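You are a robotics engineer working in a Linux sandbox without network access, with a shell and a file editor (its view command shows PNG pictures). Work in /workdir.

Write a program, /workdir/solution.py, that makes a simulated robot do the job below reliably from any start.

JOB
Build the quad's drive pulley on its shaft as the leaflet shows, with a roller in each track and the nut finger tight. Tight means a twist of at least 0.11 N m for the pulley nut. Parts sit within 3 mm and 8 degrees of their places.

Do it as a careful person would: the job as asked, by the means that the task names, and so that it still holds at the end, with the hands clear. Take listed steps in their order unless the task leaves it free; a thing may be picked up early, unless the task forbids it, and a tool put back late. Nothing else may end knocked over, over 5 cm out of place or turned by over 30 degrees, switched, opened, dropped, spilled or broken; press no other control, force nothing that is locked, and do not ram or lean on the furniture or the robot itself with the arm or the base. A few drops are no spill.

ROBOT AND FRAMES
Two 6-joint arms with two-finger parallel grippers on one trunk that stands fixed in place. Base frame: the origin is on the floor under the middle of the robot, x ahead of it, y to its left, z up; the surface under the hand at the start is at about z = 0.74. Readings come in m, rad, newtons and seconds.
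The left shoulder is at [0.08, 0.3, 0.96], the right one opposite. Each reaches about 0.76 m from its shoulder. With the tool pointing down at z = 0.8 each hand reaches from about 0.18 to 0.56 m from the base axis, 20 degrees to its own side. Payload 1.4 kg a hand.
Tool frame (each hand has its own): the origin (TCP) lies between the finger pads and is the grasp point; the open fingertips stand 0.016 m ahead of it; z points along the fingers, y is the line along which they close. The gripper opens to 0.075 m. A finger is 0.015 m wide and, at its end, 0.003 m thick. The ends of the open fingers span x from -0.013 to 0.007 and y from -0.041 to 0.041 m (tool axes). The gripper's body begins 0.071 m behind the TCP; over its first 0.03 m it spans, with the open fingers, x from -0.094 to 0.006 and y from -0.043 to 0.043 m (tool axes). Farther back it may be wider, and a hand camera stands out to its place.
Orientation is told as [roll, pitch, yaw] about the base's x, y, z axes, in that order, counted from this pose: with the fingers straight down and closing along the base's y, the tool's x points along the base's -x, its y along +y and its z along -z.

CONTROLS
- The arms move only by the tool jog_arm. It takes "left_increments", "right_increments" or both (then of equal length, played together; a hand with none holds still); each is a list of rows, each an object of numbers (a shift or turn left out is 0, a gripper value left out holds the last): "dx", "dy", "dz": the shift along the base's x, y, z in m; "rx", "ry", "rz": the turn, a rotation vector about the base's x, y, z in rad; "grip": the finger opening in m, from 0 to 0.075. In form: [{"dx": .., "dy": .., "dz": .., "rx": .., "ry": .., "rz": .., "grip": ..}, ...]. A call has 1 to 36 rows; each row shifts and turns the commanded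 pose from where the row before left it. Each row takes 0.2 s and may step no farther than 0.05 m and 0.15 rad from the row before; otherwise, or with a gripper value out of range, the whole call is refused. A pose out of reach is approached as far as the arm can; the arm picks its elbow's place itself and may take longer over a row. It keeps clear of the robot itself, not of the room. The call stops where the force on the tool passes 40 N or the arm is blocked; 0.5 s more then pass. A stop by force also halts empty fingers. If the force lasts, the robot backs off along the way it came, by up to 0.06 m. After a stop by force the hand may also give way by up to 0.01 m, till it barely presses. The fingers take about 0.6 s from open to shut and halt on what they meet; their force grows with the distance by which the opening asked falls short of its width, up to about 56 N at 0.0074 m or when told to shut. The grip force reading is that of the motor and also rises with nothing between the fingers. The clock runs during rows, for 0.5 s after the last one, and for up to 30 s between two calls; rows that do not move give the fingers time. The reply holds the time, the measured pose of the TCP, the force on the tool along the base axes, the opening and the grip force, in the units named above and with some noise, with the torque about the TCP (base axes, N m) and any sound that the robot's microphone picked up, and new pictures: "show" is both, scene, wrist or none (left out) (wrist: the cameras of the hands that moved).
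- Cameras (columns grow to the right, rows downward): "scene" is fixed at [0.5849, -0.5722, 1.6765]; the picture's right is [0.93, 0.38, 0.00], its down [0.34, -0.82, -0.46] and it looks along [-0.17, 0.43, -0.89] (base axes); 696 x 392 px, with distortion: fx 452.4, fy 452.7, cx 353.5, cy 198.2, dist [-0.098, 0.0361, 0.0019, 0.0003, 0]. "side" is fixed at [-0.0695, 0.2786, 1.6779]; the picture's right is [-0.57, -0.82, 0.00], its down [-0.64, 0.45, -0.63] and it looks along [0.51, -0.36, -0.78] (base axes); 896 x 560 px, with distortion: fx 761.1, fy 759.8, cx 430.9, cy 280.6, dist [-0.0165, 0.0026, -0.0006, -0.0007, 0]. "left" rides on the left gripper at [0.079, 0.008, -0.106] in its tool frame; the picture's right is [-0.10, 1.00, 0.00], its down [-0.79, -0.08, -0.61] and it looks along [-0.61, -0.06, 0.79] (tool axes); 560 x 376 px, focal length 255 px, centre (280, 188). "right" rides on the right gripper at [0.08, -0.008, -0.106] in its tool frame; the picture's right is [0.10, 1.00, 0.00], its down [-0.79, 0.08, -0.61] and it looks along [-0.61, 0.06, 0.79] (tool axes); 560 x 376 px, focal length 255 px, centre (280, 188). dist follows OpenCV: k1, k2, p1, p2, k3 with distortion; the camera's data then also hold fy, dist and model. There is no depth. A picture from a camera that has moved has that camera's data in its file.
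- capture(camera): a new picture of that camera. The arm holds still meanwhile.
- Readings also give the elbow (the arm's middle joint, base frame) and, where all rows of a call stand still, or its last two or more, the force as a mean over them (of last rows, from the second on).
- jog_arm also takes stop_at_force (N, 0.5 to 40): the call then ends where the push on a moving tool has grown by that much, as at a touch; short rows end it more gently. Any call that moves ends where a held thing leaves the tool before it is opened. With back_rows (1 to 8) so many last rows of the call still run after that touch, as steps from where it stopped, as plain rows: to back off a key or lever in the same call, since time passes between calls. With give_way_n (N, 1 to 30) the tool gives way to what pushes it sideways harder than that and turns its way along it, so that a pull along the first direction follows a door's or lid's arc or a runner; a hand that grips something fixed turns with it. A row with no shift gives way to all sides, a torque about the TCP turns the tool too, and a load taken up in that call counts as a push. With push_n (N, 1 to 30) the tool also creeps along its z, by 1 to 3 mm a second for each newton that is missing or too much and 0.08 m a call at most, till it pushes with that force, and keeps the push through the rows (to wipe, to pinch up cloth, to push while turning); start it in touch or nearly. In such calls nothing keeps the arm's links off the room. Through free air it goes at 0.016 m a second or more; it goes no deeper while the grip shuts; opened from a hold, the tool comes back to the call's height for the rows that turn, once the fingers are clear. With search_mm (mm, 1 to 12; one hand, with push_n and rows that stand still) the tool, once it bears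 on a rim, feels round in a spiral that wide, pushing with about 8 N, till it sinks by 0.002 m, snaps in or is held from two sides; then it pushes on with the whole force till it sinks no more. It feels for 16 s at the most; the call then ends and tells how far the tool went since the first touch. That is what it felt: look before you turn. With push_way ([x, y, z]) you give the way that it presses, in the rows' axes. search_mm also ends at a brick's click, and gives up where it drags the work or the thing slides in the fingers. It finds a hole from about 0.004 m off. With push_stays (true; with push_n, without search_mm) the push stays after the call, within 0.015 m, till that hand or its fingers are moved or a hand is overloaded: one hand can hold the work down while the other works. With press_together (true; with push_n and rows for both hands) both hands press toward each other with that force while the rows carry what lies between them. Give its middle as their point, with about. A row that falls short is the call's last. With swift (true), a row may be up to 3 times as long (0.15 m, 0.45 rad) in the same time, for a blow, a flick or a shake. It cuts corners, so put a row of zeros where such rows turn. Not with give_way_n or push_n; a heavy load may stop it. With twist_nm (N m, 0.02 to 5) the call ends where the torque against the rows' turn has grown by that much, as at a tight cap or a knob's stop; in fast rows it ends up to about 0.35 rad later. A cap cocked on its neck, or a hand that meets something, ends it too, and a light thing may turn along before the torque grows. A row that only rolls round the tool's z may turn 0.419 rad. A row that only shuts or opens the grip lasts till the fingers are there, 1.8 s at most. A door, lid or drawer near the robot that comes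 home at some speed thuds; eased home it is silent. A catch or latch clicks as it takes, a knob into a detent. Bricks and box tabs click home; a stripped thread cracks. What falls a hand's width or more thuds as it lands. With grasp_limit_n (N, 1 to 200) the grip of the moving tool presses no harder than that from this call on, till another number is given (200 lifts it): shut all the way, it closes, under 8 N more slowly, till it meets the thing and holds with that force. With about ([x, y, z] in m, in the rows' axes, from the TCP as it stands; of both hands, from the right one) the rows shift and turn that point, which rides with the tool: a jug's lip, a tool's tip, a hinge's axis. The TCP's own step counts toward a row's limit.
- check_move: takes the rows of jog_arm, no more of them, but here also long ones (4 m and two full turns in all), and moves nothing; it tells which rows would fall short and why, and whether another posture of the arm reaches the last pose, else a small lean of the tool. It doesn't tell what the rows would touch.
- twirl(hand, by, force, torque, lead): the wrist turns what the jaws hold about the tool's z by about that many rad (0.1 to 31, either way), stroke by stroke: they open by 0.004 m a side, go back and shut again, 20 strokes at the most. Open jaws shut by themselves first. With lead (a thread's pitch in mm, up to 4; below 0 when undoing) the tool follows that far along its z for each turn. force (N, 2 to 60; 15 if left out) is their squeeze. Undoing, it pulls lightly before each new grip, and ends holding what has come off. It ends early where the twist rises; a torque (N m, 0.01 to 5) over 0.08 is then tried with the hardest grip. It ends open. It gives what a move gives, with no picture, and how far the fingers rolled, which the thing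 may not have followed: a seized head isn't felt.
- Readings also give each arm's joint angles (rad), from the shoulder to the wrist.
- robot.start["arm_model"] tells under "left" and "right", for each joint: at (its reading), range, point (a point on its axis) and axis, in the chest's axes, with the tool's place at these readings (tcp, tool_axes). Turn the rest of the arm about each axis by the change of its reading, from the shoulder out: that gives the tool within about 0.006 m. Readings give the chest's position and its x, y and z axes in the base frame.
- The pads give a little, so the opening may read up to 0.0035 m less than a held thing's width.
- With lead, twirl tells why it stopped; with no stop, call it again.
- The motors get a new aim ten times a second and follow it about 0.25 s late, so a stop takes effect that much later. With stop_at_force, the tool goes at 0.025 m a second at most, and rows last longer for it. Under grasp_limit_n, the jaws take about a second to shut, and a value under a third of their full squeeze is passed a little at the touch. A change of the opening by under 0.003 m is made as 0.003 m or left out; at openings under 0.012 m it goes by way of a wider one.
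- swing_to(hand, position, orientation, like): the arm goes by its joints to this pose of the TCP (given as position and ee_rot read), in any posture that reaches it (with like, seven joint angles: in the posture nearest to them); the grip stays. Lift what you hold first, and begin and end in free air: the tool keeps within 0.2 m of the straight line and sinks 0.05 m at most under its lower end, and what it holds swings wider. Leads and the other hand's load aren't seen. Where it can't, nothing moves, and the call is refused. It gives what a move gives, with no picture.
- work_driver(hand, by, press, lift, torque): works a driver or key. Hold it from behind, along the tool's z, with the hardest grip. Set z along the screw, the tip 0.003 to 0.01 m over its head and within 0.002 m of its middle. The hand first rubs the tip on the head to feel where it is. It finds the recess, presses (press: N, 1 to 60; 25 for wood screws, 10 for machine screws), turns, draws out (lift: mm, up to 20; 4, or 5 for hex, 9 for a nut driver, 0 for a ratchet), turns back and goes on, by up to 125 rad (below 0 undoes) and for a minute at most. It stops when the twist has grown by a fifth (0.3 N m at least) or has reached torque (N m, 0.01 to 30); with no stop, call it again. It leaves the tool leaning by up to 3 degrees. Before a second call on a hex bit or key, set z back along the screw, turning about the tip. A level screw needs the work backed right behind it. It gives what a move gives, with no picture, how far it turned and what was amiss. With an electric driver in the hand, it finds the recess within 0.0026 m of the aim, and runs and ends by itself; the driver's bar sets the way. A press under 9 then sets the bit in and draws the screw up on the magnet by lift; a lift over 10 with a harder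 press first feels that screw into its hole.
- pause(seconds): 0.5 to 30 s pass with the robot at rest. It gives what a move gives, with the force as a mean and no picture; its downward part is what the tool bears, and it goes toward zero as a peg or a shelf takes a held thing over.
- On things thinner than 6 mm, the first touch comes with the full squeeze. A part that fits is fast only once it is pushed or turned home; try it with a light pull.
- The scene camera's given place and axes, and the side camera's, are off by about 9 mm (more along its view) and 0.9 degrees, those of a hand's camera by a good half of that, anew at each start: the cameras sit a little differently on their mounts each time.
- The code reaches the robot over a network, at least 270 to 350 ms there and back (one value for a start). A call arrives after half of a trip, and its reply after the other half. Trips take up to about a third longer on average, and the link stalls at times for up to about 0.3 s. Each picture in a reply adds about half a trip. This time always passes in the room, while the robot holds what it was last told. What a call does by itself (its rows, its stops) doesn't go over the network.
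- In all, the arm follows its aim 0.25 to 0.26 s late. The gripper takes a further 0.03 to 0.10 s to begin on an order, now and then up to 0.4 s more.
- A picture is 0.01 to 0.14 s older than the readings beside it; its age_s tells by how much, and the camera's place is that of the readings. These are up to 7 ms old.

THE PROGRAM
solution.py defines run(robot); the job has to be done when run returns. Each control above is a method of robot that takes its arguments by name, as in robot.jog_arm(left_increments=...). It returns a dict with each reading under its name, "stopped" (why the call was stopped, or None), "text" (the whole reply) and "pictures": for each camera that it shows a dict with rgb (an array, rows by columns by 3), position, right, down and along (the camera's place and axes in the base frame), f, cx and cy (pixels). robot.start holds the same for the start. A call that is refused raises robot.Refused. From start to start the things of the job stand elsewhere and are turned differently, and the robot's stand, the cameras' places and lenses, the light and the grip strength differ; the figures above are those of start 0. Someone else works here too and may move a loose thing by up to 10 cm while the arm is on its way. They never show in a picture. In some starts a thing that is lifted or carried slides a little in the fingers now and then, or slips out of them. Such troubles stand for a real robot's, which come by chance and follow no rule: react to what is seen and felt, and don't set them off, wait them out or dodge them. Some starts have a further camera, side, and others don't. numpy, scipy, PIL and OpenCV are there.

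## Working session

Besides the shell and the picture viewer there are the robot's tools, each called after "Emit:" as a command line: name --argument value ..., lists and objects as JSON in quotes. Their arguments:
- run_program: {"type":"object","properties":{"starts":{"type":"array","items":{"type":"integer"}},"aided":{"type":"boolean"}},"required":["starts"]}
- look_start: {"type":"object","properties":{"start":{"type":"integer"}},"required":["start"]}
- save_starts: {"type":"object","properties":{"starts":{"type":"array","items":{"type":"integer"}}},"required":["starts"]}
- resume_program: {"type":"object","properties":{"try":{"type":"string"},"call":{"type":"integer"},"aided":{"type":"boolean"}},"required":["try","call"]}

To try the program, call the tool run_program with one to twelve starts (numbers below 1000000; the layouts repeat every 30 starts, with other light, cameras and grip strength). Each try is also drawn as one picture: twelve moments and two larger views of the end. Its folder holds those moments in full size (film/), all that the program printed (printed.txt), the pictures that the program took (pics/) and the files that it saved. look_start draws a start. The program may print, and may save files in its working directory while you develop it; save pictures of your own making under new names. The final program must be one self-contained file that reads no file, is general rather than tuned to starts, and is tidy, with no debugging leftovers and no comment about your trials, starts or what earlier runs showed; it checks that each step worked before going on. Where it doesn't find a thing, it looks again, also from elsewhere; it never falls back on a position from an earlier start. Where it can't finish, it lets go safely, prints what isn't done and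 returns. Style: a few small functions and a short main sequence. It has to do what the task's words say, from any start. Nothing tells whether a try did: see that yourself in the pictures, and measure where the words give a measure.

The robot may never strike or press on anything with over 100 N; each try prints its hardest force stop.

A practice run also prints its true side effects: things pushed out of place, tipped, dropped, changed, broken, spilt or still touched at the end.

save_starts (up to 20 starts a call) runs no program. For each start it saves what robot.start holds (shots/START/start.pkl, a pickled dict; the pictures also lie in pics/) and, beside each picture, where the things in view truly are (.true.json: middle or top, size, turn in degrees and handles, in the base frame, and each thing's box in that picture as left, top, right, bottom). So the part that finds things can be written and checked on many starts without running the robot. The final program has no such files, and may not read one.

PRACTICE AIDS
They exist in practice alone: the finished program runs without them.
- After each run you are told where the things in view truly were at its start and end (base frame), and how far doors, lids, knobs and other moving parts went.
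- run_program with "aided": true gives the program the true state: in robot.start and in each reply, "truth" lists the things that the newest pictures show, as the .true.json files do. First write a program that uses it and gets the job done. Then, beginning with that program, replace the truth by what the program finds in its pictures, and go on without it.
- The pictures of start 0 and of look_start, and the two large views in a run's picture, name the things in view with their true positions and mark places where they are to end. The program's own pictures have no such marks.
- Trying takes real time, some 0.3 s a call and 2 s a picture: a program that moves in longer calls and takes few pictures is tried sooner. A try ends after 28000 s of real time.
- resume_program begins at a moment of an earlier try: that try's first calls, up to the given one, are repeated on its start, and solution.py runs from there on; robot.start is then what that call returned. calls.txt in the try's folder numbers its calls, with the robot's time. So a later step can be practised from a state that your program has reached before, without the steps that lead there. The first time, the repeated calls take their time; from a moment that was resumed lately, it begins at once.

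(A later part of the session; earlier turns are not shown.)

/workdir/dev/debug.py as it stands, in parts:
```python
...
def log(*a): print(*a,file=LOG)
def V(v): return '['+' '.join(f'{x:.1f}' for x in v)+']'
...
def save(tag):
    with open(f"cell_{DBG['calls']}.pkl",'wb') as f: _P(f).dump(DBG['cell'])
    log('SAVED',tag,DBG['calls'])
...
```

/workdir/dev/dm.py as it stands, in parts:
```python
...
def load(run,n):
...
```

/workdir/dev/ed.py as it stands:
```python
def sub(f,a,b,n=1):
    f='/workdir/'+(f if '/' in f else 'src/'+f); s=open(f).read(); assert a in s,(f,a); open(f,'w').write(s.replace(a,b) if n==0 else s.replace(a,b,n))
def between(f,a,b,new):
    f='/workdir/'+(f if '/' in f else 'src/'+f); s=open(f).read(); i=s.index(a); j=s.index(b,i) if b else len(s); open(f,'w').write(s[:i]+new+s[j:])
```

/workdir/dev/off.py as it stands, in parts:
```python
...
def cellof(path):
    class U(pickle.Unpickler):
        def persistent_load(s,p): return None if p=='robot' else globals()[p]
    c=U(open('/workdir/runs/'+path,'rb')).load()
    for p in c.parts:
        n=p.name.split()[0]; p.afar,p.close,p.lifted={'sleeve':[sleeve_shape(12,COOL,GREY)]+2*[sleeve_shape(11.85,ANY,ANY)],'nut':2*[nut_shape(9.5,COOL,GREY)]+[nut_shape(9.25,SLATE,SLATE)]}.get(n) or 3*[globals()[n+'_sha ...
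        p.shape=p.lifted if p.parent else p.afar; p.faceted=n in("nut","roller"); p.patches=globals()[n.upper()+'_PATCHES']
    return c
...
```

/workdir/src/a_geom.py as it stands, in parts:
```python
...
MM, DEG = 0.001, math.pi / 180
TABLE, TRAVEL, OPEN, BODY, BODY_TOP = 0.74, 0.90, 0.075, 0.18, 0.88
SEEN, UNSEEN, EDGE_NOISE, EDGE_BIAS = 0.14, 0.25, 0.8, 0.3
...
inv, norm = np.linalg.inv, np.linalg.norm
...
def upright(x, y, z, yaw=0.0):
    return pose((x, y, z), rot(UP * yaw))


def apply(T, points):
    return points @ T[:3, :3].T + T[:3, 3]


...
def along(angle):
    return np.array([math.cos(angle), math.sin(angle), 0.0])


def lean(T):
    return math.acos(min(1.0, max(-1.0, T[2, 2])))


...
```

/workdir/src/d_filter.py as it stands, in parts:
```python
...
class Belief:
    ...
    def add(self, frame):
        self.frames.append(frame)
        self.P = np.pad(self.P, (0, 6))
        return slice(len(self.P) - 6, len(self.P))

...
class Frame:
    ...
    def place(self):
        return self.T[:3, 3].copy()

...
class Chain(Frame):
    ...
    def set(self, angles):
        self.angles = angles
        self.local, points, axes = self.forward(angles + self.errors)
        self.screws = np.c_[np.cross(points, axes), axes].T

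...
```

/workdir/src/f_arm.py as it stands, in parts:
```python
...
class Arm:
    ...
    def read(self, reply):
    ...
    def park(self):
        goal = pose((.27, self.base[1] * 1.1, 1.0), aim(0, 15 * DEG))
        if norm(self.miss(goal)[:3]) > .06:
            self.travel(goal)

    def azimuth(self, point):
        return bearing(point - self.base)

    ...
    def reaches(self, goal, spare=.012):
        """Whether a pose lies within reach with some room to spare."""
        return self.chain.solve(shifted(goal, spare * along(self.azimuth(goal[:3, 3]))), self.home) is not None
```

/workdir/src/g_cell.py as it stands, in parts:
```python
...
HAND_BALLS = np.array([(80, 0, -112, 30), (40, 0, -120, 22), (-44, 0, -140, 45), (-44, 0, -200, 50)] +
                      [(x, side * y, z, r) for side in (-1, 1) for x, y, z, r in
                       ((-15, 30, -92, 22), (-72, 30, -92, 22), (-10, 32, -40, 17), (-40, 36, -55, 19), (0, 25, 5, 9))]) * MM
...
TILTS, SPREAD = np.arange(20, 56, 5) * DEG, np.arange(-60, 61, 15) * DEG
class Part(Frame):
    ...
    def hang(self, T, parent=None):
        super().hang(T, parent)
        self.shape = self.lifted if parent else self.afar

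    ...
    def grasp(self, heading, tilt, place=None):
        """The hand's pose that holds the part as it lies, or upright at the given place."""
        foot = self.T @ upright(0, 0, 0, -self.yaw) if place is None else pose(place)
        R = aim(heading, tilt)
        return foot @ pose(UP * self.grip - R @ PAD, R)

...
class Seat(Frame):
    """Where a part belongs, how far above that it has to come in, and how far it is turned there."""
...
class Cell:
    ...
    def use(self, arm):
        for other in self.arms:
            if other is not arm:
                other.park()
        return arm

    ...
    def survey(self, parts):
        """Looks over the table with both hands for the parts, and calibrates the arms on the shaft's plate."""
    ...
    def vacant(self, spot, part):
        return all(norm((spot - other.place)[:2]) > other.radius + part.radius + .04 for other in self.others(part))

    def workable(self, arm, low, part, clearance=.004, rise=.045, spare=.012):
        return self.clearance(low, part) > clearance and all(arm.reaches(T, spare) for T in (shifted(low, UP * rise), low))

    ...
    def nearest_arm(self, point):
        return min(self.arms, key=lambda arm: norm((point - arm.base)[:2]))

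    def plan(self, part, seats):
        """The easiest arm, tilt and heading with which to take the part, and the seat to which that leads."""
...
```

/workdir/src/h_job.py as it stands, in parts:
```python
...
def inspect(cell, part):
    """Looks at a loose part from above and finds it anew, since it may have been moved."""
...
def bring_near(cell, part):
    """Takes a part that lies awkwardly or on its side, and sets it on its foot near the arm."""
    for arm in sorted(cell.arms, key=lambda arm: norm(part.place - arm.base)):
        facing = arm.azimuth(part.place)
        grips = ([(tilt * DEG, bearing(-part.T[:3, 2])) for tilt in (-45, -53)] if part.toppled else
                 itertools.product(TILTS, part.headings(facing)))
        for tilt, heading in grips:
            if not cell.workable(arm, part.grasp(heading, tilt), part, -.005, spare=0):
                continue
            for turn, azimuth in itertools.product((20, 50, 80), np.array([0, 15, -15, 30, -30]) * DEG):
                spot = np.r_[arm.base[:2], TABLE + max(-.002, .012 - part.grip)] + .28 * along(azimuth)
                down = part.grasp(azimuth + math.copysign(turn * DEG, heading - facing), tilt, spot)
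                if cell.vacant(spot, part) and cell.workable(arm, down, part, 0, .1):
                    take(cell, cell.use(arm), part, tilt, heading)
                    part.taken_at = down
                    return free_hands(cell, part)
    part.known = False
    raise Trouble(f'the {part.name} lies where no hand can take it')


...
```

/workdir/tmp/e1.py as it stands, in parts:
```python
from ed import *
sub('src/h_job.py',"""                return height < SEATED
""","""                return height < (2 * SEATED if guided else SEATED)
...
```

View /workdir/runs/048_start92/film.png

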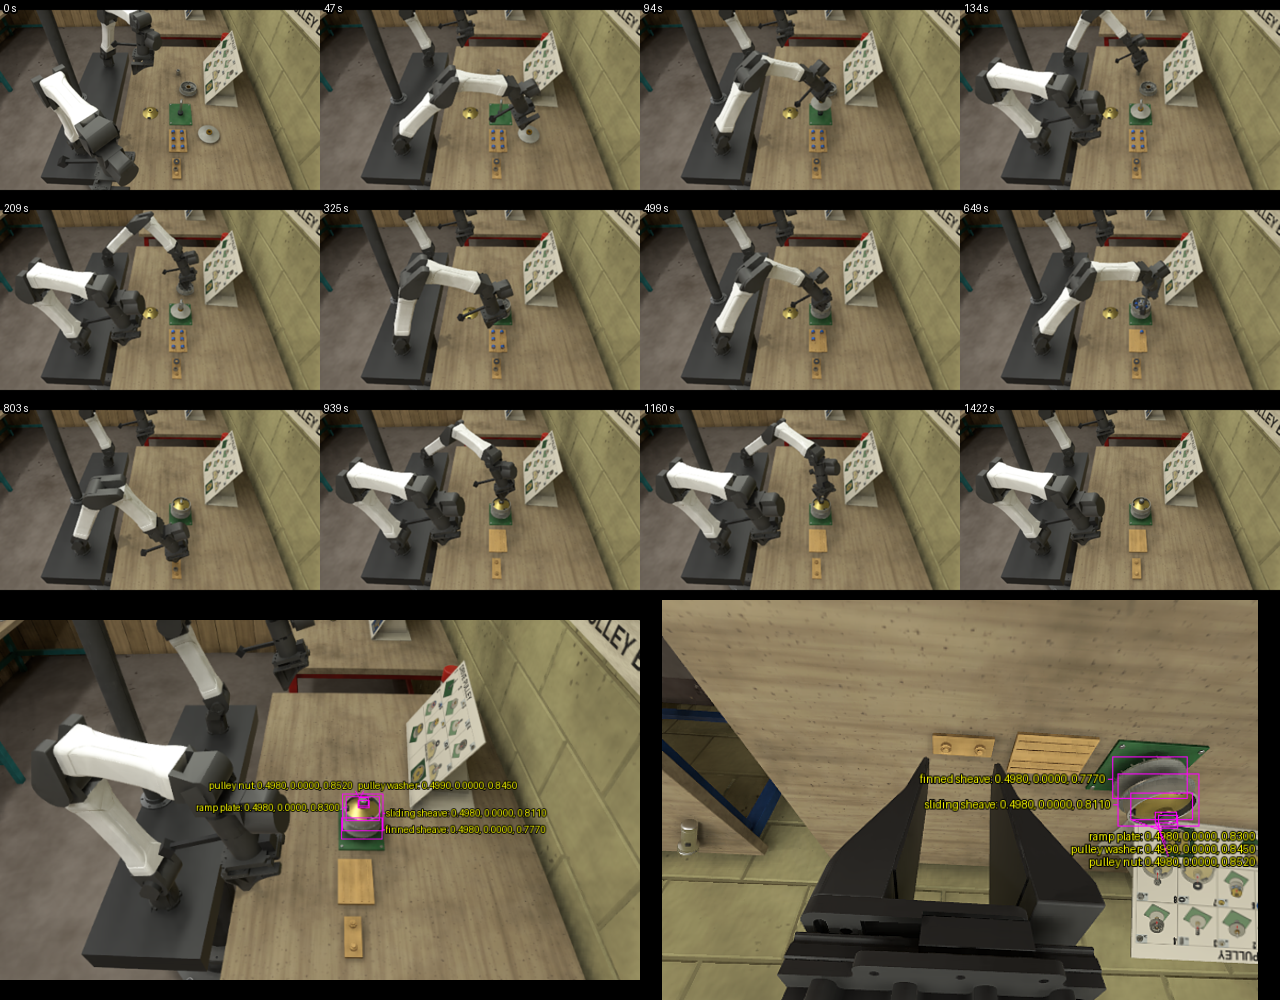

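```bash
cd /workdir && cat > tmp/rc.py <<'EOF'
exec(open('/workdir/dev/off.py').read())
import os
c=cellof('048_start112/cell_128.pkl'); arm=c.arms[0]
print('limits',arm.chain.limits/DEG); print(arm.chain.points*1000)
for bend in (28,20,12,3):
  arm.chain.limits[2,0]=bend*DEG
  for part,z in((c.sliding,.0305),(c.ramp,.0225)):
    out=[]
    for tilt in (45,50,55,60,65,70):
        r=.55; az=23*DEG
        while arm.reaches(part.grasp(az,tilt*DEG,np.r_[arm.base[:2],TABLE]+r*along(az)),0): r+=.002
        T=part.grasp(az,tilt*DEG,np.r_[arm.base[:2],TABLE]+r*along(az)); cen=apply(T,HAND_BALLS[:,:3]); g=(cen[:,2]-HAND_BALLS[:,3]-TABLE)[:4].min()
        out.append(f'{tilt}:{r*1000:.0f}({g*1000:.0f})')
    print(bend,part.name,*out)
EOF
python tmp/rc.py
```

```text
limits [[-145.7  170.7]
 [ -85.7  115.7]
 [  28.   172.7]
 [ -85.7   85.7]
 [   4.3  175.7]
 [-115.7  115.7]]
[[  59.9 -299.7  919.2]
 [  75.  -312.8  960.1]
 [  87.9 -324.1 1223.5]
 [ 276.2 -488.2 1259.6]
 [ 306.6 -514.8 1186.1]
 [ 276.7 -489.5 1150.3]]
28 sliding sheave 45:678(33) 50:696(20) 55:712(7) 60:728(-5) 65:740(-18) 70:750(-31)
28 ramp plate 45:678(25) 50:696(12) 55:712(-1) 60:726(-13) 65:738(-26) 70:748(-39)
20 sliding sheave 45:682(33) 50:700(20) 55:716(7) 60:730(-5) 65:744(-18) 70:754(-31)
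20 ramp plate 45:682(25) 50:700(12) 55:716(-1) 60:730(-13) 65:742(-26) 70:752(-39)
12 sliding sheave 45:682(33) 50:702(20) 55:718(7) 60:732(-5) 65:744(-18) 70:756(-31)
12 ramp plate 45:684(25) 50:702(12) 55:718(-1) 60:732(-13) 65:744(-26) 70:754(-39)
3 sliding sheave 45:682(33) 50:702(20) 55:718(7) 60:732(-5) 65:744(-18) 70:756(-31)
3 ramp plate 45:684(25) 50:702(12) 55:718(-1) 60:732(-13) 65:744(-26) 70:754(-39)
```

```bash
cd /workdir && ls shots | wc -l; ls shots/0 shots/0/pics | head -20; python - <<'EOF'
import json,glob
print(open(glob.glob('/workdir/shots/0/pics/*scene*.true.json')[0]).read()[:900])
EOF
```

```text
40
shots/0:
pics
start.pkl

shots/0/pics:
000_left.json
000_left.png
000_left.true.json
000_right.json
000_right.png
000_right.true.json
000_scene.json
000_scene.png
000_scene.true.json
000_side.json
000_side.png
000_side.true.json
{"time_s": 0.0, "things": [{"name": "finned sheave", "centre": [0.262, -0.067, 0.755], "size": [0.11, 0.11, 0.03], "yaw": 99.0, "tilt": 0, "foot_top_z": [0.74, 0.77], "box": [287, 141, 333, 181]}, {"name": "pulley sleeve", "centre": [0.431, 0.247, 0.76], "size": [0.024, 0.024, 0.04], "yaw": -31.0, "tilt": 0, "foot_top_z": [0.74, 0.78], "box": [414, 74, 425, 92]}, {"name": "sliding sheave", "centre": [0.494, 0.05, 0.759], "size": [0.11, 0.11, 0.038], "yaw": 72.0, "tilt": 0, "foot_top_z": [0.74, 0.778], "box": [396, 128, 442, 171]}, {"name": "roller weight", "centre": [0.405, -0.231, 0.757], "size": [0.018, 0.018, 0.014], "yaw": 0.0, "tilt": 90, "foot_top_z": [0.747, 0.767], "box": [334, 234, 344, 244]}, {"name": "roller weight", "centre": [0.405, -0.275, 0.757], "size": [0.018, 0.018, 0.014], "yaw": 0.0, "tilt": 90, "foot_top_z": [0.747, 0.767], "box": [326, 252, 336, 262]}, {"name": "rol
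```

```bash
cd /workdir && cat > tmp/mc.py <<'EOF'
exec(open('/workdir/dev/off.py').read())
import json,os
from multiprocessing import Pool
def take(cell,arm,part,tilt,heading): pass
def free_hands(cell,part): pass
def one(s):
    c=cellof('048_start112/cell_18.pkl'); c.use=lambda a:a
    for a in c.arms: a.chain.errors*=0
    th={}
    for f in glob.glob(f'/workdir/shots/{s}/pics/*.true.json'):
        for t in json.load(open(f))['things']: th.setdefault(t['name'],set()).add(tuple(t['centre'][:2]))
    try:
        r=np.array(sorted(th['roller weight'])); w=np.array(list(th['pulley washer'])[0]); shaft=w+(.03,.297)
        pos={p:np.array(list(th[n])[0]) for p,n in((c.finned,'finned sheave'),(c.sleeve,'pulley sleeve'),(c.sliding,'sliding sheave'),(c.ramp,'ramp plate'))}
    except KeyError: return s,None
    c.shaft.hang(upright(*shaft,TABLE)); rng=np.random.default_rng(s); out=[]
    for p in c.parts[1:]: p.known=False
    order=list(pos)
    for k,part in enumerate(order):
        for j,o in enumerate(order):
            o.known=True; o.hang(upright(*pos[o],TABLE) if j>=k else upright(*shaft,TABLE+o.seat))
        c.stack=[c.shaft]+order[:k]; n=0
        while n<25:
            p=pos[part]+rng.uniform(.05,.1)*along(rng.uniform(0,6.28))[:2]
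            if abs(p-shaft)[0]<.062+part.radius and abs(p-shaft)[1]<.076+part.radius or any(norm(p-pos[o])<o.radius+part.radius+.005 for o in order[k+1:]): continue
            if abs(p[0]-r[:,0].mean())<.05+part.radius and abs(p[1]-r[:,1].mean())<.07+part.radius: continue
            n+=1; part.hang(upright(*p,TABLE,rng.uniform(0,6))); 
            seats=[Seat(c.shaft,upright(0,0,part.seat,a*DEG),c.shaft.height-part.seat) for a in range(0,360,15)]
            if c.plan(part,seats): out.append((part.name,0,p)); continue
            try: bring_near(c,part); out.append((part.name,1,p))
            except Trouble: out.append((part.name,2,p,shaft)); part.known=True
    return s,out
with Pool(6) as P: R=P.map(one,range(30))
al=[o for s,out in R if out for o in out]; print([s for s,out in R if not out],len(al),np.bincount([o[1] for o in al]))
for s,out in R:
    for o in out or []:
        if o[1]==2: print(s,o[0][:7],(o[2]*1000).round(),'r',round(1000*min(norm(o[2]-(.06,y)) for y in(.3,-.3))),'rel shaft',((o[2]-o[3])*1000).round())
EOF
nproc; time python tmp/mc.py > tmp/mc.out; head -1 tmp/mc.out; tail -n +2 tmp/mc.out | shuf -n 50 --random-source=tmp/mc.py | sort -k6,6n
```

```text
2
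[] 3000 [2892    1  107]
29 ramp pl [ 777. -418.] r 726 rel shaft [ 229. -368.]
14 ramp pl [ 763. -402.] r 711 rel shaft [ 215. -302.]
29 ramp pl [ 757. -400.] r 704 rel shaft [ 209. -350.]
14 ramp pl [ 778. -387.] r 724 rel shaft [ 230. -287.]
29 ramp pl [ 785. -386.] r 730 rel shaft [ 237. -336.]
29 ramp pl [ 774. -385.] r 719 rel shaft [ 226. -335.]
29 ramp pl [ 781. -367.] r 724 rel shaft [ 233. -317.]
14 ramp pl [ 802. -318.] r 742 rel shaft [ 254. -218.]
29 ramp pl [ 799. -317.] r 739 rel shaft [ 251. -267.]
26 ramp pl [ 759. -276.] r 699 rel shaft [ 261. -226.]
15 ramp pl [ 762. -271.] r 702 rel shaft [ 214. -221.]
26 ramp pl [ 759. -233.] r 703 rel shaft [ 261. -183.]
15 ramp pl [ 830. -217.] r 774 rel shaft [ 282. -167.]
5 ramp pl [ 762. -163.] r 715 rel shaft [ 264. -163.]
15 ramp pl [ 773. -156.] r 727 rel shaft [ 225. -106.]
15 ramp pl [ 769. -150.] r 724 rel shaft [ 221. -100.]
16 ramp pl [ 746. -140.] r 705 rel shaft [ 248. -140.]
16 ramp pl [ 747. -112.] r 713 rel shaft [ 249. -112.]
16 ramp pl [ 763. -111.] r 728 rel shaft [ 265. -111.]
11 ramp pl [724.  -2.] r 727 rel shaft [226. -52.]
12 ramp pl [730. 112.] r 696 rel shaft [232.  62.]
16 ramp pl [699.  11.] r 702 rel shaft [201.  11.]
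16 ramp pl [751. -76.] r 726 rel shaft [253. -76.]
18 ramp pl [704.  19.] r 702 rel shaft [206. -31.]
21 ramp pl [691.   3.] r 698 rel shaft [193. -47.]
27 ramp pl [711. -26.] r 706 rel shaft [ 213. -126.]
27 ramp pl [723.  80.] r 699 rel shaft [225. -20.]
27 ramp pl [727.  59.] r 709 rel shaft [229. -41.]
27 ramp pl [728.  19.] r 724 rel shaft [230. -81.]
27 ramp pl [753.  57.] r 734 rel shaft [255. -43.]
27 ramp pl [757.  43.] r 743 rel shaft [259. -57.]
4 ramp pl [702. -19.] r 701 rel shaft [ 204. -119.]
4 ramp pl [713.  31.] r 706 rel shaft [215. -69.]
4 ramp pl [719. -52.] r 704 rel shaft [ 221. -152.]
4 ramp pl [722. -52.] r 707 rel shaft [ 224. -152.]
4 ramp pl [723. -38.] r 713 rel shaft [ 225. -138.]
4 ramp pl [733. -39.] r 722 rel shaft [ 235. -139.]
0 finned  [201. -96.] r 248 rel shaft [-247.    4.]
0 finned  [195. -33.] r 299 rel shaft [-253.   67.]
22 sliding [696. -18.] r 696 rel shaft [148.  32.]
14 sleeve [734. -92.] r 706 rel shaft [186.   8.]
13 sliding [731.  61.] r 712 rel shaft [183. 111.]
22 sliding [714.  -9.] r 716 rel shaft [166.  41.]
22 sliding [722. -26.] r 716 rel shaft [174.  24.]
9 sliding [726.  36.] r 716 rel shaft [228.  36.]
22 sliding [729. -40.] r 718 rel shaft [181.  10.]
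22 sliding [735.  50.] r 719 rel shaft [187. 100.]
22 sliding [737.  55.] r 720 rel shaft [189. 105.]
9 sliding [719.  -6.] r 721 rel shaft [221.  -6.]
22 sliding [743. -14.] r 740 rel shaft [195.  36.]
real	5m16.975s
user	10m9.928s
sys	0m0.422s
```

```bash
cd /workdir && cat > tmp/e2.py <<'EOF'
from ed import *
sub('src/h_job.py',"part, -.005, spare=0):","part, -.005, rise=0, spare=0):")
EOF
PYTHONPATH=dev python tmp/e2.py
cat > dev/far.py <<'EOF'

def build(cell,left):
    cell.survey([cell.finned, cell.sleeve, cell.sliding, cell.rollers[0], cell.ramp, cell.washer, cell.nut])
    rng=np.random.default_rng(int(abs(cell.shaft.place[0])*1e7))
    for part in (cell.ramp,cell.sliding,cell.sleeve):
      try:
        save(part.name); inspect(cell,part); arm=cell.nearest_arm(part.place); ok=False
        for az in np.array([0,-5,5,-10,10,15,20,25])*DEG*-np.sign(arm.base[1]):
            spot=np.r_[arm.base[:2],TABLE]+rng.uniform(.698,.708)*along(az); g=part.grasp(az,55*DEG,spot)
            if cell.vacant(spot,part) and cell.workable(arm,g,part,-.005,0,0) and cell.workable(arm,part.grasp(arm.azimuth(part.place),55*DEG),part,-.005): ok=True; break
        if not ok or abs(spot[1]-.02)<.3 and spot[0]>.74 and spot[1]>-.1: log('TROUBLE-SKIP',part.name); continue
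        take(cell,cell.use(arm),part,55*DEG,arm.azimuth(part.place)); part.taken_at=g; free_hands(cell,part); part.taken_at=None
        log('TROUBLE-INJECT far',part.name,V(spot*1000)); arm.park(); inspect(cell,part)
        log('TROUBLE-SEEN',V(part.place*1000),norm((part.place-arm.base)[:2]))
        bring_near(cell,part); inspect(cell,part); log('TROUBLE-DONE',V(part.place*1000))
      except Trouble as t: free_hands(cell,part)
    left.clear()
EOF
dev/mk dev/far.py
```

```text
1428 solution.py
```

Emit:
run_program --starts '[92,99,100,93,114,110]' --aided true

```text
start 92: the program ran to its end; ended at 65 s after 33 calls; force stops 0; side effects: none; picture: runs/049_start92/film.png
truly, at the start (base frame, m): finned sheave middle [0.639, -0.136, 0.755], turned -179.0 degrees; pulley sleeve middle [0.497, 0.347, 0.76], turned 107.0 degrees; sliding sheave middle [0.554, 0.189, 0.759], turned 57.0 degrees; roller weight middle [0.455, -0.131, 0.757], turned 0.0 degrees; roller weight middle [0.455, -0.175, 0.757], turned 0.0 degrees; roller weight middle [0.455, -0.219, 0.757], turned 0.0 degrees; roller weight middle [0.499, -0.131, 0.757], turned 0.0 degrees; roller weight middle [0.499, -0.175, 0.757], turned 0.0 degrees; roller weight middle [0.499, -0.219, 0.757], turned 0.0 degrees; ramp plate middle [0.33, 0.007, 0.752], turned 114.0 degrees; pulley washer middle [0.468, -0.297, 0.758], turned -90.0 degrees; pulley nut middle [0.463, -0.335, 0.757], turned -90.0 degrees
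truly, at the end (base frame, m): finned sheave middle [0.639, -0.136, 0.755], turned -179.0 degrees; pulley sleeve middle [0.497, 0.347, 0.76], turned 107.0 degrees; sliding sheave middle [0.554, 0.189, 0.759], turned 57.0 degrees; roller weight middle [0.455, -0.131, 0.757], turned 0.0 degrees; roller weight middle [0.455, -0.175, 0.757], turned 0.0 degrees; roller weight middle [0.455, -0.219, 0.757], turned 0.0 degrees; roller weight middle [0.499, -0.131, 0.757], turned 0.0 degrees; roller weight middle [0.499, -0.175, 0.757], turned 0.0 degrees; roller weight middle [0.499, -0.219, 0.757], turned 0.0 degrees; ramp plate middle [0.33, 0.007, 0.752], turned 114.0 degrees; pulley washer middle [0.468, -0.297, 0.758], turned -90.0 degrees; pulley nut middle [0.463, -0.335, 0.757], turned -90.0 degrees
The pulley is built and its nut is tight.

start 99: the program ran to its end; ended at 165 s after 67 calls; force stops 0; side effects: none; picture: runs/049_start99/film.png
truly, at the start (base frame, m): finned sheave middle [0.531, 0.203, 0.755], turned -110.0 degrees; pulley sleeve middle [0.473, 0.388, 0.76], turned 88.0 degrees; sliding sheave middle [0.638, 0.054, 0.759], turned 5.0 degrees; roller weight middle [0.455, -0.131, 0.757], turned 0.0 degrees; roller weight middle [0.455, -0.175, 0.757], turned 0.0 degrees; roller weight middle [0.455, -0.219, 0.757], turned 0.0 degrees; roller weight middle [0.499, -0.131, 0.757], turned 0.0 degrees; roller weight middle [0.499, -0.175, 0.757], turned 0.0 degrees; roller weight middle [0.499, -0.219, 0.757], turned 0.0 degrees; ramp plate middle [0.628, -0.134, 0.752], turned -102.0 degrees; pulley washer middle [0.468, -0.297, 0.758], turned -90.0 degrees; pulley nut middle [0.467, -0.337, 0.757], turned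 -88.0 degrees
truly, at the end (base frame, m): finned sheave middle [0.531, 0.203, 0.755], turned -110.0 degrees; pulley sleeve middle [0.473, 0.388, 0.76], turned 88.0 degrees; sliding sheave middle [0.638, 0.054, 0.759], turned 5.0 degrees; roller weight middle [0.455, -0.131, 0.757], turned 0.0 degrees; roller weight middle [0.455, -0.175, 0.757], turned 0.0 degrees; roller weight middle [0.455, -0.219, 0.757], turned 0.0 degrees; roller weight middle [0.499, -0.131, 0.757], turned 0.0 degrees; roller weight middle [0.5, -0.175, 0.757], turned 0.0 degrees; roller weight middle [0.499, -0.219, 0.757], turned 0.0 degrees; ramp plate middle [0.761, -0.295, 0.752], turned -118.0 degrees; pulley washer middle [0.468, -0.297, 0.758], turned -90.0 degrees; pulley nut middle [0.467, -0.337, 0.757], turned -88.0 degrees
The pulley is built and its nut is tight.

start 100: the program ran to its end; ended at 67 s after 32 calls; force stops 0; side effects: none; picture: runs/049_start100/film.png
truly, at the start (base frame, m): finned sheave middle [0.632, 0.023, 0.755], turned -5.0 degrees; pulley sleeve middle [0.304, 0.275, 0.76], turned 99.0 degrees; sliding sheave middle [0.544, 0.31, 0.759], turned 171.0 degrees; roller weight middle [0.455, -0.131, 0.757], turned 0.0 degrees; roller weight middle [0.455, -0.175, 0.757], turned 0.0 degrees; roller weight middle [0.455, -0.219, 0.757], turned 0.0 degrees; roller weight middle [0.499, -0.131, 0.757], turned 0.0 degrees; roller weight middle [0.499, -0.175, 0.757], turned 0.0 degrees; roller weight middle [0.499, -0.219, 0.757], turned 0.0 degrees; ramp plate middle [0.653, -0.269, 0.752], turned -130.0 degrees; pulley washer middle [0.468, -0.297, 0.758], turned -90.0 degrees; pulley nut middle [0.47, -0.353, 0.761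], turned -91.0 degrees
truly, at the end (base frame, m): finned sheave middle [0.632, 0.023, 0.755], turned -5.0 degrees; pulley sleeve middle [0.304, 0.275, 0.76], turned 99.0 degrees; sliding sheave middle [0.544, 0.31, 0.759], turned 171.0 degrees; roller weight middle [0.455, -0.131, 0.757], turned 0.0 degrees; roller weight middle [0.455, -0.175, 0.757], turned 0.0 degrees; roller weight middle [0.455, -0.219, 0.757], turned 0.0 degrees; roller weight middle [0.499, -0.131, 0.757], turned 0.0 degrees; roller weight middle [0.499, -0.175, 0.757], turned 0.0 degrees; roller weight middle [0.499, -0.219, 0.757], turned 0.0 degrees; ramp plate middle [0.653, -0.269, 0.752], turned -130.0 degrees; pulley washer middle [0.468, -0.297, 0.758], turned -90.0 degrees; pulley nut middle [0.47, -0.353, 0.761], turned -91.0 degrees
The pulley is built and its nut is tight.

start 93: the program ran to its end; ended at 145 s after 64 calls; force stops 0; side effects: none; picture: runs/049_start93/film.png
truly, at the start (base frame, m): finned sheave middle [0.415, 0.244, 0.755], turned -78.0 degrees; pulley sleeve middle [0.528, 0.213, 0.76], turned -10.0 degrees; sliding sheave middle [0.629, 0.261, 0.759], turned 177.0 degrees; roller weight middle [0.455, -0.081, 0.757], turned 0.0 degrees; roller weight middle [0.455, -0.125, 0.757], turned 0.0 degrees; roller weight middle [0.455, -0.169, 0.757], turned 0.0 degrees; roller weight middle [0.499, -0.081, 0.757], turned 0.0 degrees; roller weight middle [0.499, -0.125, 0.757], turned 0.0 degrees; roller weight middle [0.499, -0.169, 0.757], turned 0.0 degrees; ramp plate middle [0.356, -0.016, 0.752], turned 157.0 degrees; pulley washer middle [0.468, -0.247, 0.758], turned -90.0 degrees; pulley nut middle [0.474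, -0.286, 0.757], turned -87.0 degrees
truly, at the end (base frame, m): finned sheave middle [0.415, 0.244, 0.755], turned -78.0 degrees; pulley sleeve middle [0.528, 0.213, 0.76], turned -10.0 degrees; sliding sheave middle [0.629, 0.261, 0.759], turned 177.0 degrees; roller weight middle [0.455, -0.081, 0.757], turned 0.0 degrees; roller weight middle [0.455, -0.125, 0.757], turned 0.0 degrees; roller weight middle [0.455, -0.169, 0.757], turned 0.0 degrees; roller weight middle [0.499, -0.081, 0.757], turned 0.0 degrees; roller weight middle [0.499, -0.125, 0.757], turned 0.0 degrees; roller weight middle [0.499, -0.169, 0.757], turned 0.0 degrees; ramp plate middle [0.765, -0.293, 0.752], turned 114.0 degrees; pulley washer middle [0.468, -0.247, 0.758], turned -90.0 degrees; pulley nut middle [0.474, -0.286, 0.757], turned -87.0 degrees
The pulley is built and its nut is tight.

start 114: the program ran to its end; ended at 72 s after 35 calls; force stops 0; side effects: none; picture: runs/049_start114/film.png
truly, at the start (base frame, m): finned sheave middle [0.491, 0.257, 0.755], turned -94.0 degrees; pulley sleeve middle [0.397, 0.066, 0.76], turned 150.0 degrees; sliding sheave middle [0.461, 0.404, 0.759], turned -84.0 degrees; roller weight middle [0.455, -0.031, 0.757], turned 0.0 degrees; roller weight middle [0.455, -0.075, 0.757], turned 0.0 degrees; roller weight middle [0.455, -0.119, 0.757], turned 0.0 degrees; roller weight middle [0.499, -0.031, 0.757], turned 0.0 degrees; roller weight middle [0.499, -0.075, 0.757], turned 0.0 degrees; roller weight middle [0.499, -0.119, 0.757], turned 0.0 degrees; ramp plate middle [0.603, -0.143, 0.752], turned 74.0 degrees; pulley washer middle [0.468, -0.197, 0.758], turned -90.0 degrees; pulley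 nut middle [0.46, -0.235, 0.756], turned -93.0 degrees
truly, at the end (base frame, m): finned sheave middle [0.491, 0.257, 0.755], turned -94.0 degrees; pulley sleeve middle [0.397, 0.066, 0.76], turned 150.0 degrees; sliding sheave middle [0.461, 0.404, 0.759], turned -84.0 degrees; roller weight middle [0.455, -0.031, 0.757], turned 0.0 degrees; roller weight middle [0.455, -0.075, 0.757], turned 0.0 degrees; roller weight middle [0.455, -0.119, 0.757], turned 0.0 degrees; roller weight middle [0.499, -0.031, 0.757], turned 0.0 degrees; roller weight middle [0.499, -0.075, 0.757], turned 0.0 degrees; roller weight middle [0.499, -0.119, 0.757], turned 0.0 degrees; ramp plate middle [0.603, -0.143, 0.752], turned 74.0 degrees; pulley washer middle [0.468, -0.197, 0.758], turned -90.0 degrees; pulley nut middle [0.46, -0.235, 0.756], turned -93.0 degrees
The pulley is built and its nut is tight.

start 110: the program ran to its end; ended at 148 s after 67 calls; force stops 0; side effects: none; picture: runs/049_start110/film.png
truly, at the start (base frame, m): finned sheave middle [0.374, 0.155, 0.755], turned -116.0 degrees; pulley sleeve middle [0.545, 0.179, 0.76], turned -122.0 degrees; sliding sheave middle [0.491, 0.406, 0.759], turned -146.0 degrees; roller weight middle [0.505, -0.081, 0.757], turned 0.0 degrees; roller weight middle [0.505, -0.125, 0.757], turned 0.0 degrees; roller weight middle [0.505, -0.169, 0.757], turned 0.0 degrees; roller weight middle [0.549, -0.081, 0.757], turned 0.0 degrees; roller weight middle [0.549, -0.125, 0.757], turned 0.0 degrees; roller weight middle [0.549, -0.169, 0.757], turned 0.0 degrees; ramp plate middle [0.397, -0.002, 0.752], turned -12.0 degrees; pulley washer middle [0.518, -0.247, 0.758], turned -90.0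 degrees; pulley nut middle [0.519, -0.287, 0.757], turned -102.0 degrees
truly, at the end (base frame, m): finned sheave middle [0.374, 0.155, 0.755], turned -116.0 degrees; pulley sleeve middle [0.545, 0.179, 0.76], turned -122.0 degrees; sliding sheave middle [0.491, 0.406, 0.759], turned -146.0 degrees; roller weight middle [0.505, -0.081, 0.757], turned 0.0 degrees; roller weight middle [0.505, -0.125, 0.757], turned 0.0 degrees; roller weight middle [0.505, -0.169, 0.757], turned 0.0 degrees; roller weight middle [0.549, -0.081, 0.757], turned 0.0 degrees; roller weight middle [0.549, -0.125, 0.757], turned 0.0 degrees; roller weight middle [0.549, -0.169, 0.757], turned 0.0 degrees; ramp plate middle [0.755, -0.299, 0.752], turned -54.0 degrees; pulley washer middle [0.518, -0.247, 0.758], turned -90.0 degrees; pulley nut middle [0.519, -0.287, 0.757], turned -102.0 degrees
The pulley is built and its nut is tight.
```

```bash
cd /workdir && dev/sm '049_start*'; dev/lc 049_start99 'TROUBLE-INJ' 1,30
```

```text
start92 ram sli sle end 
     [ram] TROUBLE-SKIP ramp plate 
     [sli] TROUBLE-SKIP sliding sheave 
     [sle] TROUBLE-SKIP sleeve
start93 ram sli sle end 
     [ram] TROUBLE-INJECT far ramp plate [765.1 -299.9 740.0] 
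     [ram] MOVED ramp plate [765.0 -293.0 752.0] tilt 0 from [356.0 -16.0 752.0] 
     [ram] TROUBLE-SEEN [766.3 -299.8 740.0] 0.7063398541128342 
     [ram] TROUBLE the ramp plate lies where no hand can take it build/bring_near 
     [sli] TROUBLE-SKIP sliding sheave 
     [sle] TROUBLE-SKIP sleeve
start99 ram sli sle end 
     [ram] TROUBLE-INJECT far ramp plate [758.0 -300.0 740.0] 
     [ram] MOVED ramp plate [761.0 -295.0 752.0] tilt 0 from [628.0 -134.0 752.0] 
     [ram] TROUBLE-SEEN [758.7 -296.0 740.0] 0.6988065956334198 
     [ram] TROUBLE the ramp plate lies where no hand can take it build/bring_near 
     [sli] TROUBLE-SKIP sliding sheave 
     [sle] TROUBLE-SKIP sleeve
start100 ram sli sle end 
     [ram] TROUBLE-SKIP ramp plate 
     [sli] TROUBLE-SKIP sliding sheave 
     [sle] TROUBLE-SKIP sleeve
start110 ram sli sle end 
     [ram] TROUBLE-INJECT far ramp plate [758.2 -300.1 740.0] 
     [ram] MOVED ramp plate [755.0 -299.0 752.0] tilt 0 from [397.0 -2.0 752.0] 
     [ram] TROUBLE-SEEN [759.7 -299.4 740.0] 0.6997533561779024 
     [ram] TROUBLE the ramp plate lies where no hand can take it build/bring_near 
     [sli] TROUBLE-SKIP sliding sheave 
     [sle] TROUBLE-SKIP sleeve
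start114 ram sli sle end 
     [ram] TROUBLE-SKIP ramp plate 
     [sli] TROUBLE-SKIP sliding sheave 
     [sle] TROUBLE-SKIP sleeve
TROUBLE-INJECT far ramp plate [758.0 -300.0 740.0]
45 r park/travel d[-24.5 0.1 94.9] L[-0.7 -0.3 4.9] Fz-1 g37.6/0 
47 r park/travel d[-460.9 -28.2 90.6] L[2.2 -1.3 3.5] Fz0 g37.6/0 
49 r inspect/travel d[390.8 32.2 -100.1] L[-2.0 -3.2 5.1] Fz1 g37.6/0 
50 r inspect/travel d[2.2 3.2 -31.0] L[-0.3 2.0 3.0] Fz-0 g37.6/0 
MOVED ramp plate [761.0 -295.0 752.0] tilt 0 from [628.0 -134.0 752.0]
  v16 c51 build/inspect: ram 0.32 [758.7 -296.0 740.0] l0.2 y32.6 err[-2.3 -1.0 0.5] t0 y-118.0
TROUBLE-SEEN [758.7 -296.0 740.0] 0.6988065956334198
TROUBLE the ramp plate lies where no hand can take it build/bring_near
52 r build/free_hands d[0 0 0] L[0 1.8 0.8] Fz1 g49.5/0 
53 r build/free_hands d[-0.1 0 30.0] L[0 0.7 -4.3] Fz-1 g49.5/0 
SAVED sliding sheave 53
55 r park/travel d[-393.3 -33.6 96.0] L[1.4 1.9 -1.6] Fz-3 g49.5/0 
57 l inspect/travel d[295.1 -244.5 -102.3]rz-23 L[1.5 2.5 1.2] Fz-3 g75.0/0 
58 l inspect/travel d[-2.1 -2.3 -14.7] L[2.0 -0.1 2.5] Fz1 g75.0/0 
  v17 c59 build/inspect: sha 0.55[496.4 -0.5] | sli 0.44 [637.1 53.0 740.2] l0.1 y34.9 err[-0.9 -0.9 0.2] t0 y5.0
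TROUBLE-SKIP sliding sheave
SAVED sleeve 59
60 l inspect/travel d[0 0 14.0] L[-0.9 -0.4 -5.4] Fz-1 g75.0/0 
61 l inspect/travel d[-114.0 294.4 4.6]rz35 L[-1.5 -1.7 -3.2] Fz0 g75.0/0 
62 l inspect/travel d[1.1 2.4 -31.3] L[-1.4 0.7 6.7] Fz2 g75.0/0 
  v18 c63 build/inspect: sle 0.35 [472.1 392.3 740.0] l0.1 err[-0.9 4.2 0] t0
TROUBLE-SKIP sleeve
64 r  d[0 0 0] L[0.4 1.9 -1.7] Fz-0 g49.5/0 
65 l  d[0 0 0] L[-1.5 0.8 6.7] Fz1 g75.0/0 
66 l park/travel d[0 0 26.9] L[-0.4 0.6 -8.2] Fz-1 g75.0/0 
67 l park/travel d[-181.4 -52.5 107.5]rz-12 L[1.1 1.5 4.1] Fz-2 g75.0/0 
SAVED end 67
```

```bash
cd /workdir && cat > tmp/e2.py <<'EOF'
from ed import *
sub('src/h_job.py',"""            for turn, azimuth in itertools.product((20, 50, 80), np.array([0, 15, -15, 30, -30]) * DEG):
                spot = np.r_[arm.base[:2], TABLE + max(-.002, .012 - part.grip)] + .28 * along(azimuth)
""","""            for reach, turn, azimuth in itertools.product((.28, .45, .58), (20, 50, 80), SPREAD[[4, 5, 3, 6, 2]]):
                spot = np.r_[arm.base[:2], TABLE + max(-.002, .012 - part.grip)] + reach * along(azimuth)
""")
sub('src/h_job.py',"cell.workable(arm, down, part, 0, .1)","cell.workable(arm, down, part, -.005, .1)")
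EOF
PYTHONPATH=dev python tmp/e2.py; grep -n "def bring_near" -A20 src/h_job.py; cat > tmp/mc2.py <<'EOF'
src=open('/workdir/tmp/mc.py').read()
src=src.replace("n+=1; part.hang","n+=1\n            if min(norm(p-(.06,y)) for y in(.3,-.3))<.68: continue\n            part.hang").replace("def take(cell,arm,part,tilt,heading): pass","def take(cell,arm,part,tilt,heading): print('bn',part.name,(part.place*1000).round(),round(tilt/DEG),(part.taken_at[:3,3]*1000).round())")
exec(src)
EOF
time python tmp/mc2.py > tmp/mc.out; grep -c '^bn' tmp/mc.out; grep '^bn' tmp/mc.out | shuf -n 20; grep '^\[' tmp/mc.out
```

```text
254:def bring_near(cell, part):
255-    """Takes a part that lies awkwardly or on its side, and sets it on its foot near the arm."""
256-    for arm in sorted(cell.arms, key=lambda arm: norm(part.place - arm.base)):
257-        facing = arm.azimuth(part.place)
258-        grips = ([(tilt * DEG, bearing(-part.T[:3, 2])) for tilt in (-45, -53)] if part.toppled else
259-                 itertools.product(TILTS, part.headings(facing)))
260-        for tilt, heading in grips:
261-            if not cell.workable(arm, part.grasp(heading, tilt), part, -.005, rise=0, spare=0):
262-                continue
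263-            for reach, turn, azimuth in itertools.product((.28, .45, .58), (20, 50, 80), SPREAD[[4, 5, 3, 6, 2]]):
264-                spot = np.r_[arm.base[:2], TABLE + max(-.002, .012 - part.grip)] + reach * along(azimuth)
265-                down = part.grasp(azimuth + math.copysign(turn * DEG, heading - facing), tilt, spot)
266-                if cell.vacant(spot, part) and cell.workable(arm, down, part, -.005, .1):
267-                    take(cell, cell.use(arm), part, tilt, heading)
268-                    part.taken_at = down
269-                    return free_hands(cell, part)
270-    part.known = False
271-    raise Trouble(f'the {part.name} lies where no hand can take it')
272-
273-
274-def fetch(cell, part):
0multiprocessing.pool.RemoteTraceback: 
"""
Traceback (most recent call last):
  File "<string>", line 32, in one
  File "<string>", line 1234, in bring_near
  File "<string>", line 4, in take
TypeError: 'NoneType' object is not subscriptable
"""

The above exception was the direct cause of the following exception:

Traceback (most recent call last):
  File "/workdir/tmp/mc2.py", line 3, in <module>
    exec(src)
    ~~~~^^^^^
  File "<string>", line 35, in <module>
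TypeError: 'NoneType' object is not subscriptable

real	0m54.914s
user	1m41.893s
sys	0m0.193s
```

```bash
cd /workdir && cat > tmp/mc2.py <<'EOF'
src=open('/workdir/tmp/mc.py').read()
src=src.replace("n+=1; part.hang","n+=1\n            if min(norm(p-(.06,y)) for y in(.3,-.3))<.68: continue\n            part.hang").replace("def free_hands(cell,part): pass","def free_hands(cell,part): print('bn',part.name,(part.place*1000).round(),round(180-lean(part.taken_at)/DEG),(part.taken_at[:3,3]*1000).round(),flush=True)")
exec(src)
EOF
time python tmp/mc2.py > tmp/mc.out; grep -c '^bn' tmp/mc.out; grep '^bn' tmp/mc.out | shuf -n 16; grep '^\[' tmp/mc.out
sed -i 's/ and cell.workable(arm,part.grasp(arm.azimuth(part.place),55\*DEG),part,-.005)/ and cell.workable(arm,part.grasp(arm.azimuth(part.place),55*DEG),part,-.01)/; s/if not ok or abs.*: log/if not ok: log/; s/\[0,-5,5,-10,10,15,20,25\]/[0,-5,5,-10,10,15,20,25] if arm.base[1]<0 else [25,28,22]/' dev/far.py; dev/mk dev/far.py
```

```text
24
bn ramp plate [729.  99. 740.] 55 [334. 307. 769.]
bn ramp plate [706.  -1. 740.] 55 [ 334. -306.  769.]
bn ramp plate [ 766. -370.  740.] 55 [ 334. -306.  769.]
bn ramp plate [699.  11. 740.] 55 [334. 307. 769.]
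bn ramp plate [ 765. -271.  740.] 55 [ 334. -293.  769.]
bn ramp plate [726.  88. 740.] 55 [334. 307. 769.]
bn ramp plate [725. -69. 740.] 55 [ 334. -293.  769.]
bn ramp plate [ 750. -177.  740.] 55 [ 334. -293.  769.]
bn ramp plate [ 729. -109.  740.] 55 [ 334. -293.  769.]
bn ramp plate [720. -52. 740.] 55 [ 334. -293.  769.]
bn ramp plate [721.  60. 740.] 55 [334. 307. 769.]
bn ramp plate [728. -58. 740.] 55 [ 334. -306.  769.]
bn ramp plate [683.  16. 740.] 55 [334. 307. 769.]
bn ramp plate [746. 134. 740.] 55 [334. 307. 769.]
bn ramp plate [732. 106. 740.] 55 [334. 307. 769.]
bn ramp plate [ 768. -291.  740.] 55 [ 334. -306.  769.]
[0, 3, 17, 19, 20, 23, 24, 25, 28] 180 [70 24 86]
1428 solution.py
real	2m41.503s
user	4m31.937s
sys	0m0.232s
```

```bash
cd /workdir && cat > tmp/e2.py <<'EOF'
from ed import *
sub('src/h_job.py',"""            for reach, turn, azimuth in itertools.product((.28, .45, .58), (20, 50, 80), SPREAD[[4, 5, 3, 6, 2]]):
                spot = np.r_[arm.base[:2], TABLE + max(-.002, .012 - part.grip)] + reach * along(azimuth)
""","""            for turn, azimuth in itertools.product((20, 50, 80), sorted(SPREAD[2:7], key=abs)):
                spot = np.r_[arm.base[:2], TABLE + max(-.002, .012 - part.grip)] + .28 * along(azimuth)
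""")
EOF
PYTHONPATH=dev python tmp/e2.py; sed -i 's/for part in (cell.ramp,cell.sliding,cell.sleeve)/for part in (cell.ramp,)/' dev/far.py; dev/mk dev/far.py
```

```text
1428 solution.py
```

Emit:
run_program --starts '[99,93,110]' --aided true

```text
start 99: the program ran to its end; ended at 56 s after 26 calls; force stops 0; side effects: none; picture: runs/050_start99/film.png
truly, at the start (base frame, m): finned sheave middle [0.531, 0.203, 0.755], turned -110.0 degrees; pulley sleeve middle [0.473, 0.388, 0.76], turned 88.0 degrees; sliding sheave middle [0.638, 0.054, 0.759], turned 5.0 degrees; roller weight middle [0.455, -0.131, 0.757], turned 0.0 degrees; roller weight middle [0.455, -0.175, 0.757], turned 0.0 degrees; roller weight middle [0.455, -0.219, 0.757], turned 0.0 degrees; roller weight middle [0.499, -0.131, 0.757], turned 0.0 degrees; roller weight middle [0.499, -0.175, 0.757], turned 0.0 degrees; roller weight middle [0.499, -0.219, 0.757], turned 0.0 degrees; ramp plate middle [0.628, -0.134, 0.752], turned -102.0 degrees; pulley washer middle [0.468, -0.297, 0.758], turned -90.0 degrees; pulley nut middle [0.467, -0.337, 0.757], turned -88.0 degrees
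truly, at the end (base frame, m): finned sheave middle [0.531, 0.203, 0.755], turned -110.0 degrees; pulley sleeve middle [0.473, 0.388, 0.76], turned 88.0 degrees; sliding sheave middle [0.638, 0.054, 0.759], turned 5.0 degrees; roller weight middle [0.455, -0.131, 0.757], turned 0.0 degrees; roller weight middle [0.455, -0.175, 0.757], turned 0.0 degrees; roller weight middle [0.455, -0.219, 0.757], turned 0.0 degrees; roller weight middle [0.499, -0.131, 0.757], turned 0.0 degrees; roller weight middle [0.499, -0.175, 0.757], turned 0.0 degrees; roller weight middle [0.499, -0.219, 0.757], turned 0.0 degrees; ramp plate middle [0.628, -0.134, 0.752], turned -102.0 degrees; pulley washer middle [0.468, -0.297, 0.758], turned -90.0 degrees; pulley nut middle [0.467, -0.337, 0.757], turned -88.0 degrees
The pulley is built and its nut is tight.

start 93: the program ran to its end; ended at 166 s after 77 calls; force stops 0; side effects: none; picture: runs/050_start93/film.png
truly, at the start (base frame, m): finned sheave middle [0.415, 0.244, 0.755], turned -78.0 degrees; pulley sleeve middle [0.528, 0.213, 0.76], turned -10.0 degrees; sliding sheave middle [0.629, 0.261, 0.759], turned 177.0 degrees; roller weight middle [0.455, -0.081, 0.757], turned 0.0 degrees; roller weight middle [0.455, -0.125, 0.757], turned 0.0 degrees; roller weight middle [0.455, -0.169, 0.757], turned 0.0 degrees; roller weight middle [0.499, -0.081, 0.757], turned 0.0 degrees; roller weight middle [0.499, -0.125, 0.757], turned 0.0 degrees; roller weight middle [0.499, -0.169, 0.757], turned 0.0 degrees; ramp plate middle [0.356, -0.016, 0.752], turned 157.0 degrees; pulley washer middle [0.468, -0.247, 0.758], turned -90.0 degrees; pulley nut middle [0.474, -0.286, 0.757], turned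 -87.0 degrees
truly, at the end (base frame, m): finned sheave middle [0.415, 0.244, 0.755], turned -78.0 degrees; pulley sleeve middle [0.528, 0.213, 0.76], turned -10.0 degrees; sliding sheave middle [0.629, 0.261, 0.759], turned 177.0 degrees; roller weight middle [0.455, -0.081, 0.757], turned 0.0 degrees; roller weight middle [0.455, -0.125, 0.757], turned 0.0 degrees; roller weight middle [0.455, -0.169, 0.757], turned 0.0 degrees; roller weight middle [0.499, -0.081, 0.757], turned 0.0 degrees; roller weight middle [0.499, -0.125, 0.757], turned 0.0 degrees; roller weight middle [0.499, -0.169, 0.757], turned 0.0 degrees; ramp plate middle [0.341, -0.297, 0.752], turned 79.0 degrees; pulley washer middle [0.468, -0.247, 0.758], turned -90.0 degrees; pulley nut middle [0.474, -0.286, 0.757], turned -87.0 degrees
The pulley is built and its nut is tight.

start 110: the program ran to its end; ended at 168 s after 83 calls; force stops 0; side effects: none; picture: runs/050_start110/film.png
truly, at the start (base frame, m): finned sheave middle [0.374, 0.155, 0.755], turned -116.0 degrees; pulley sleeve middle [0.545, 0.179, 0.76], turned -122.0 degrees; sliding sheave middle [0.491, 0.406, 0.759], turned -146.0 degrees; roller weight middle [0.505, -0.081, 0.757], turned 0.0 degrees; roller weight middle [0.505, -0.125, 0.757], turned 0.0 degrees; roller weight middle [0.505, -0.169, 0.757], turned 0.0 degrees; roller weight middle [0.549, -0.081, 0.757], turned 0.0 degrees; roller weight middle [0.549, -0.125, 0.757], turned 0.0 degrees; roller weight middle [0.549, -0.169, 0.757], turned 0.0 degrees; ramp plate middle [0.397, -0.002, 0.752], turned -12.0 degrees; pulley washer middle [0.518, -0.247, 0.758], turned -90.0 degrees; pulley nut middle [0.519, -0.287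, 0.757], turned -102.0 degrees
truly, at the end (base frame, m): finned sheave middle [0.374, 0.155, 0.755], turned -116.0 degrees; pulley sleeve middle [0.545, 0.179, 0.76], turned -122.0 degrees; sliding sheave middle [0.491, 0.406, 0.759], turned -146.0 degrees; roller weight middle [0.505, -0.081, 0.757], turned 0.0 degrees; roller weight middle [0.505, -0.125, 0.757], turned 0.0 degrees; roller weight middle [0.505, -0.169, 0.757], turned 0.0 degrees; roller weight middle [0.549, -0.081, 0.757], turned 0.0 degrees; roller weight middle [0.549, -0.125, 0.757], turned 0.0 degrees; roller weight middle [0.549, -0.169, 0.757], turned 0.0 degrees; ramp plate middle [0.339, -0.301, 0.752], turned -89.0 degrees; pulley washer middle [0.518, -0.247, 0.758], turned -90.0 degrees; pulley nut middle [0.519, -0.287, 0.757], turned -102.0 degrees
The pulley is built and its nut is tight.
```

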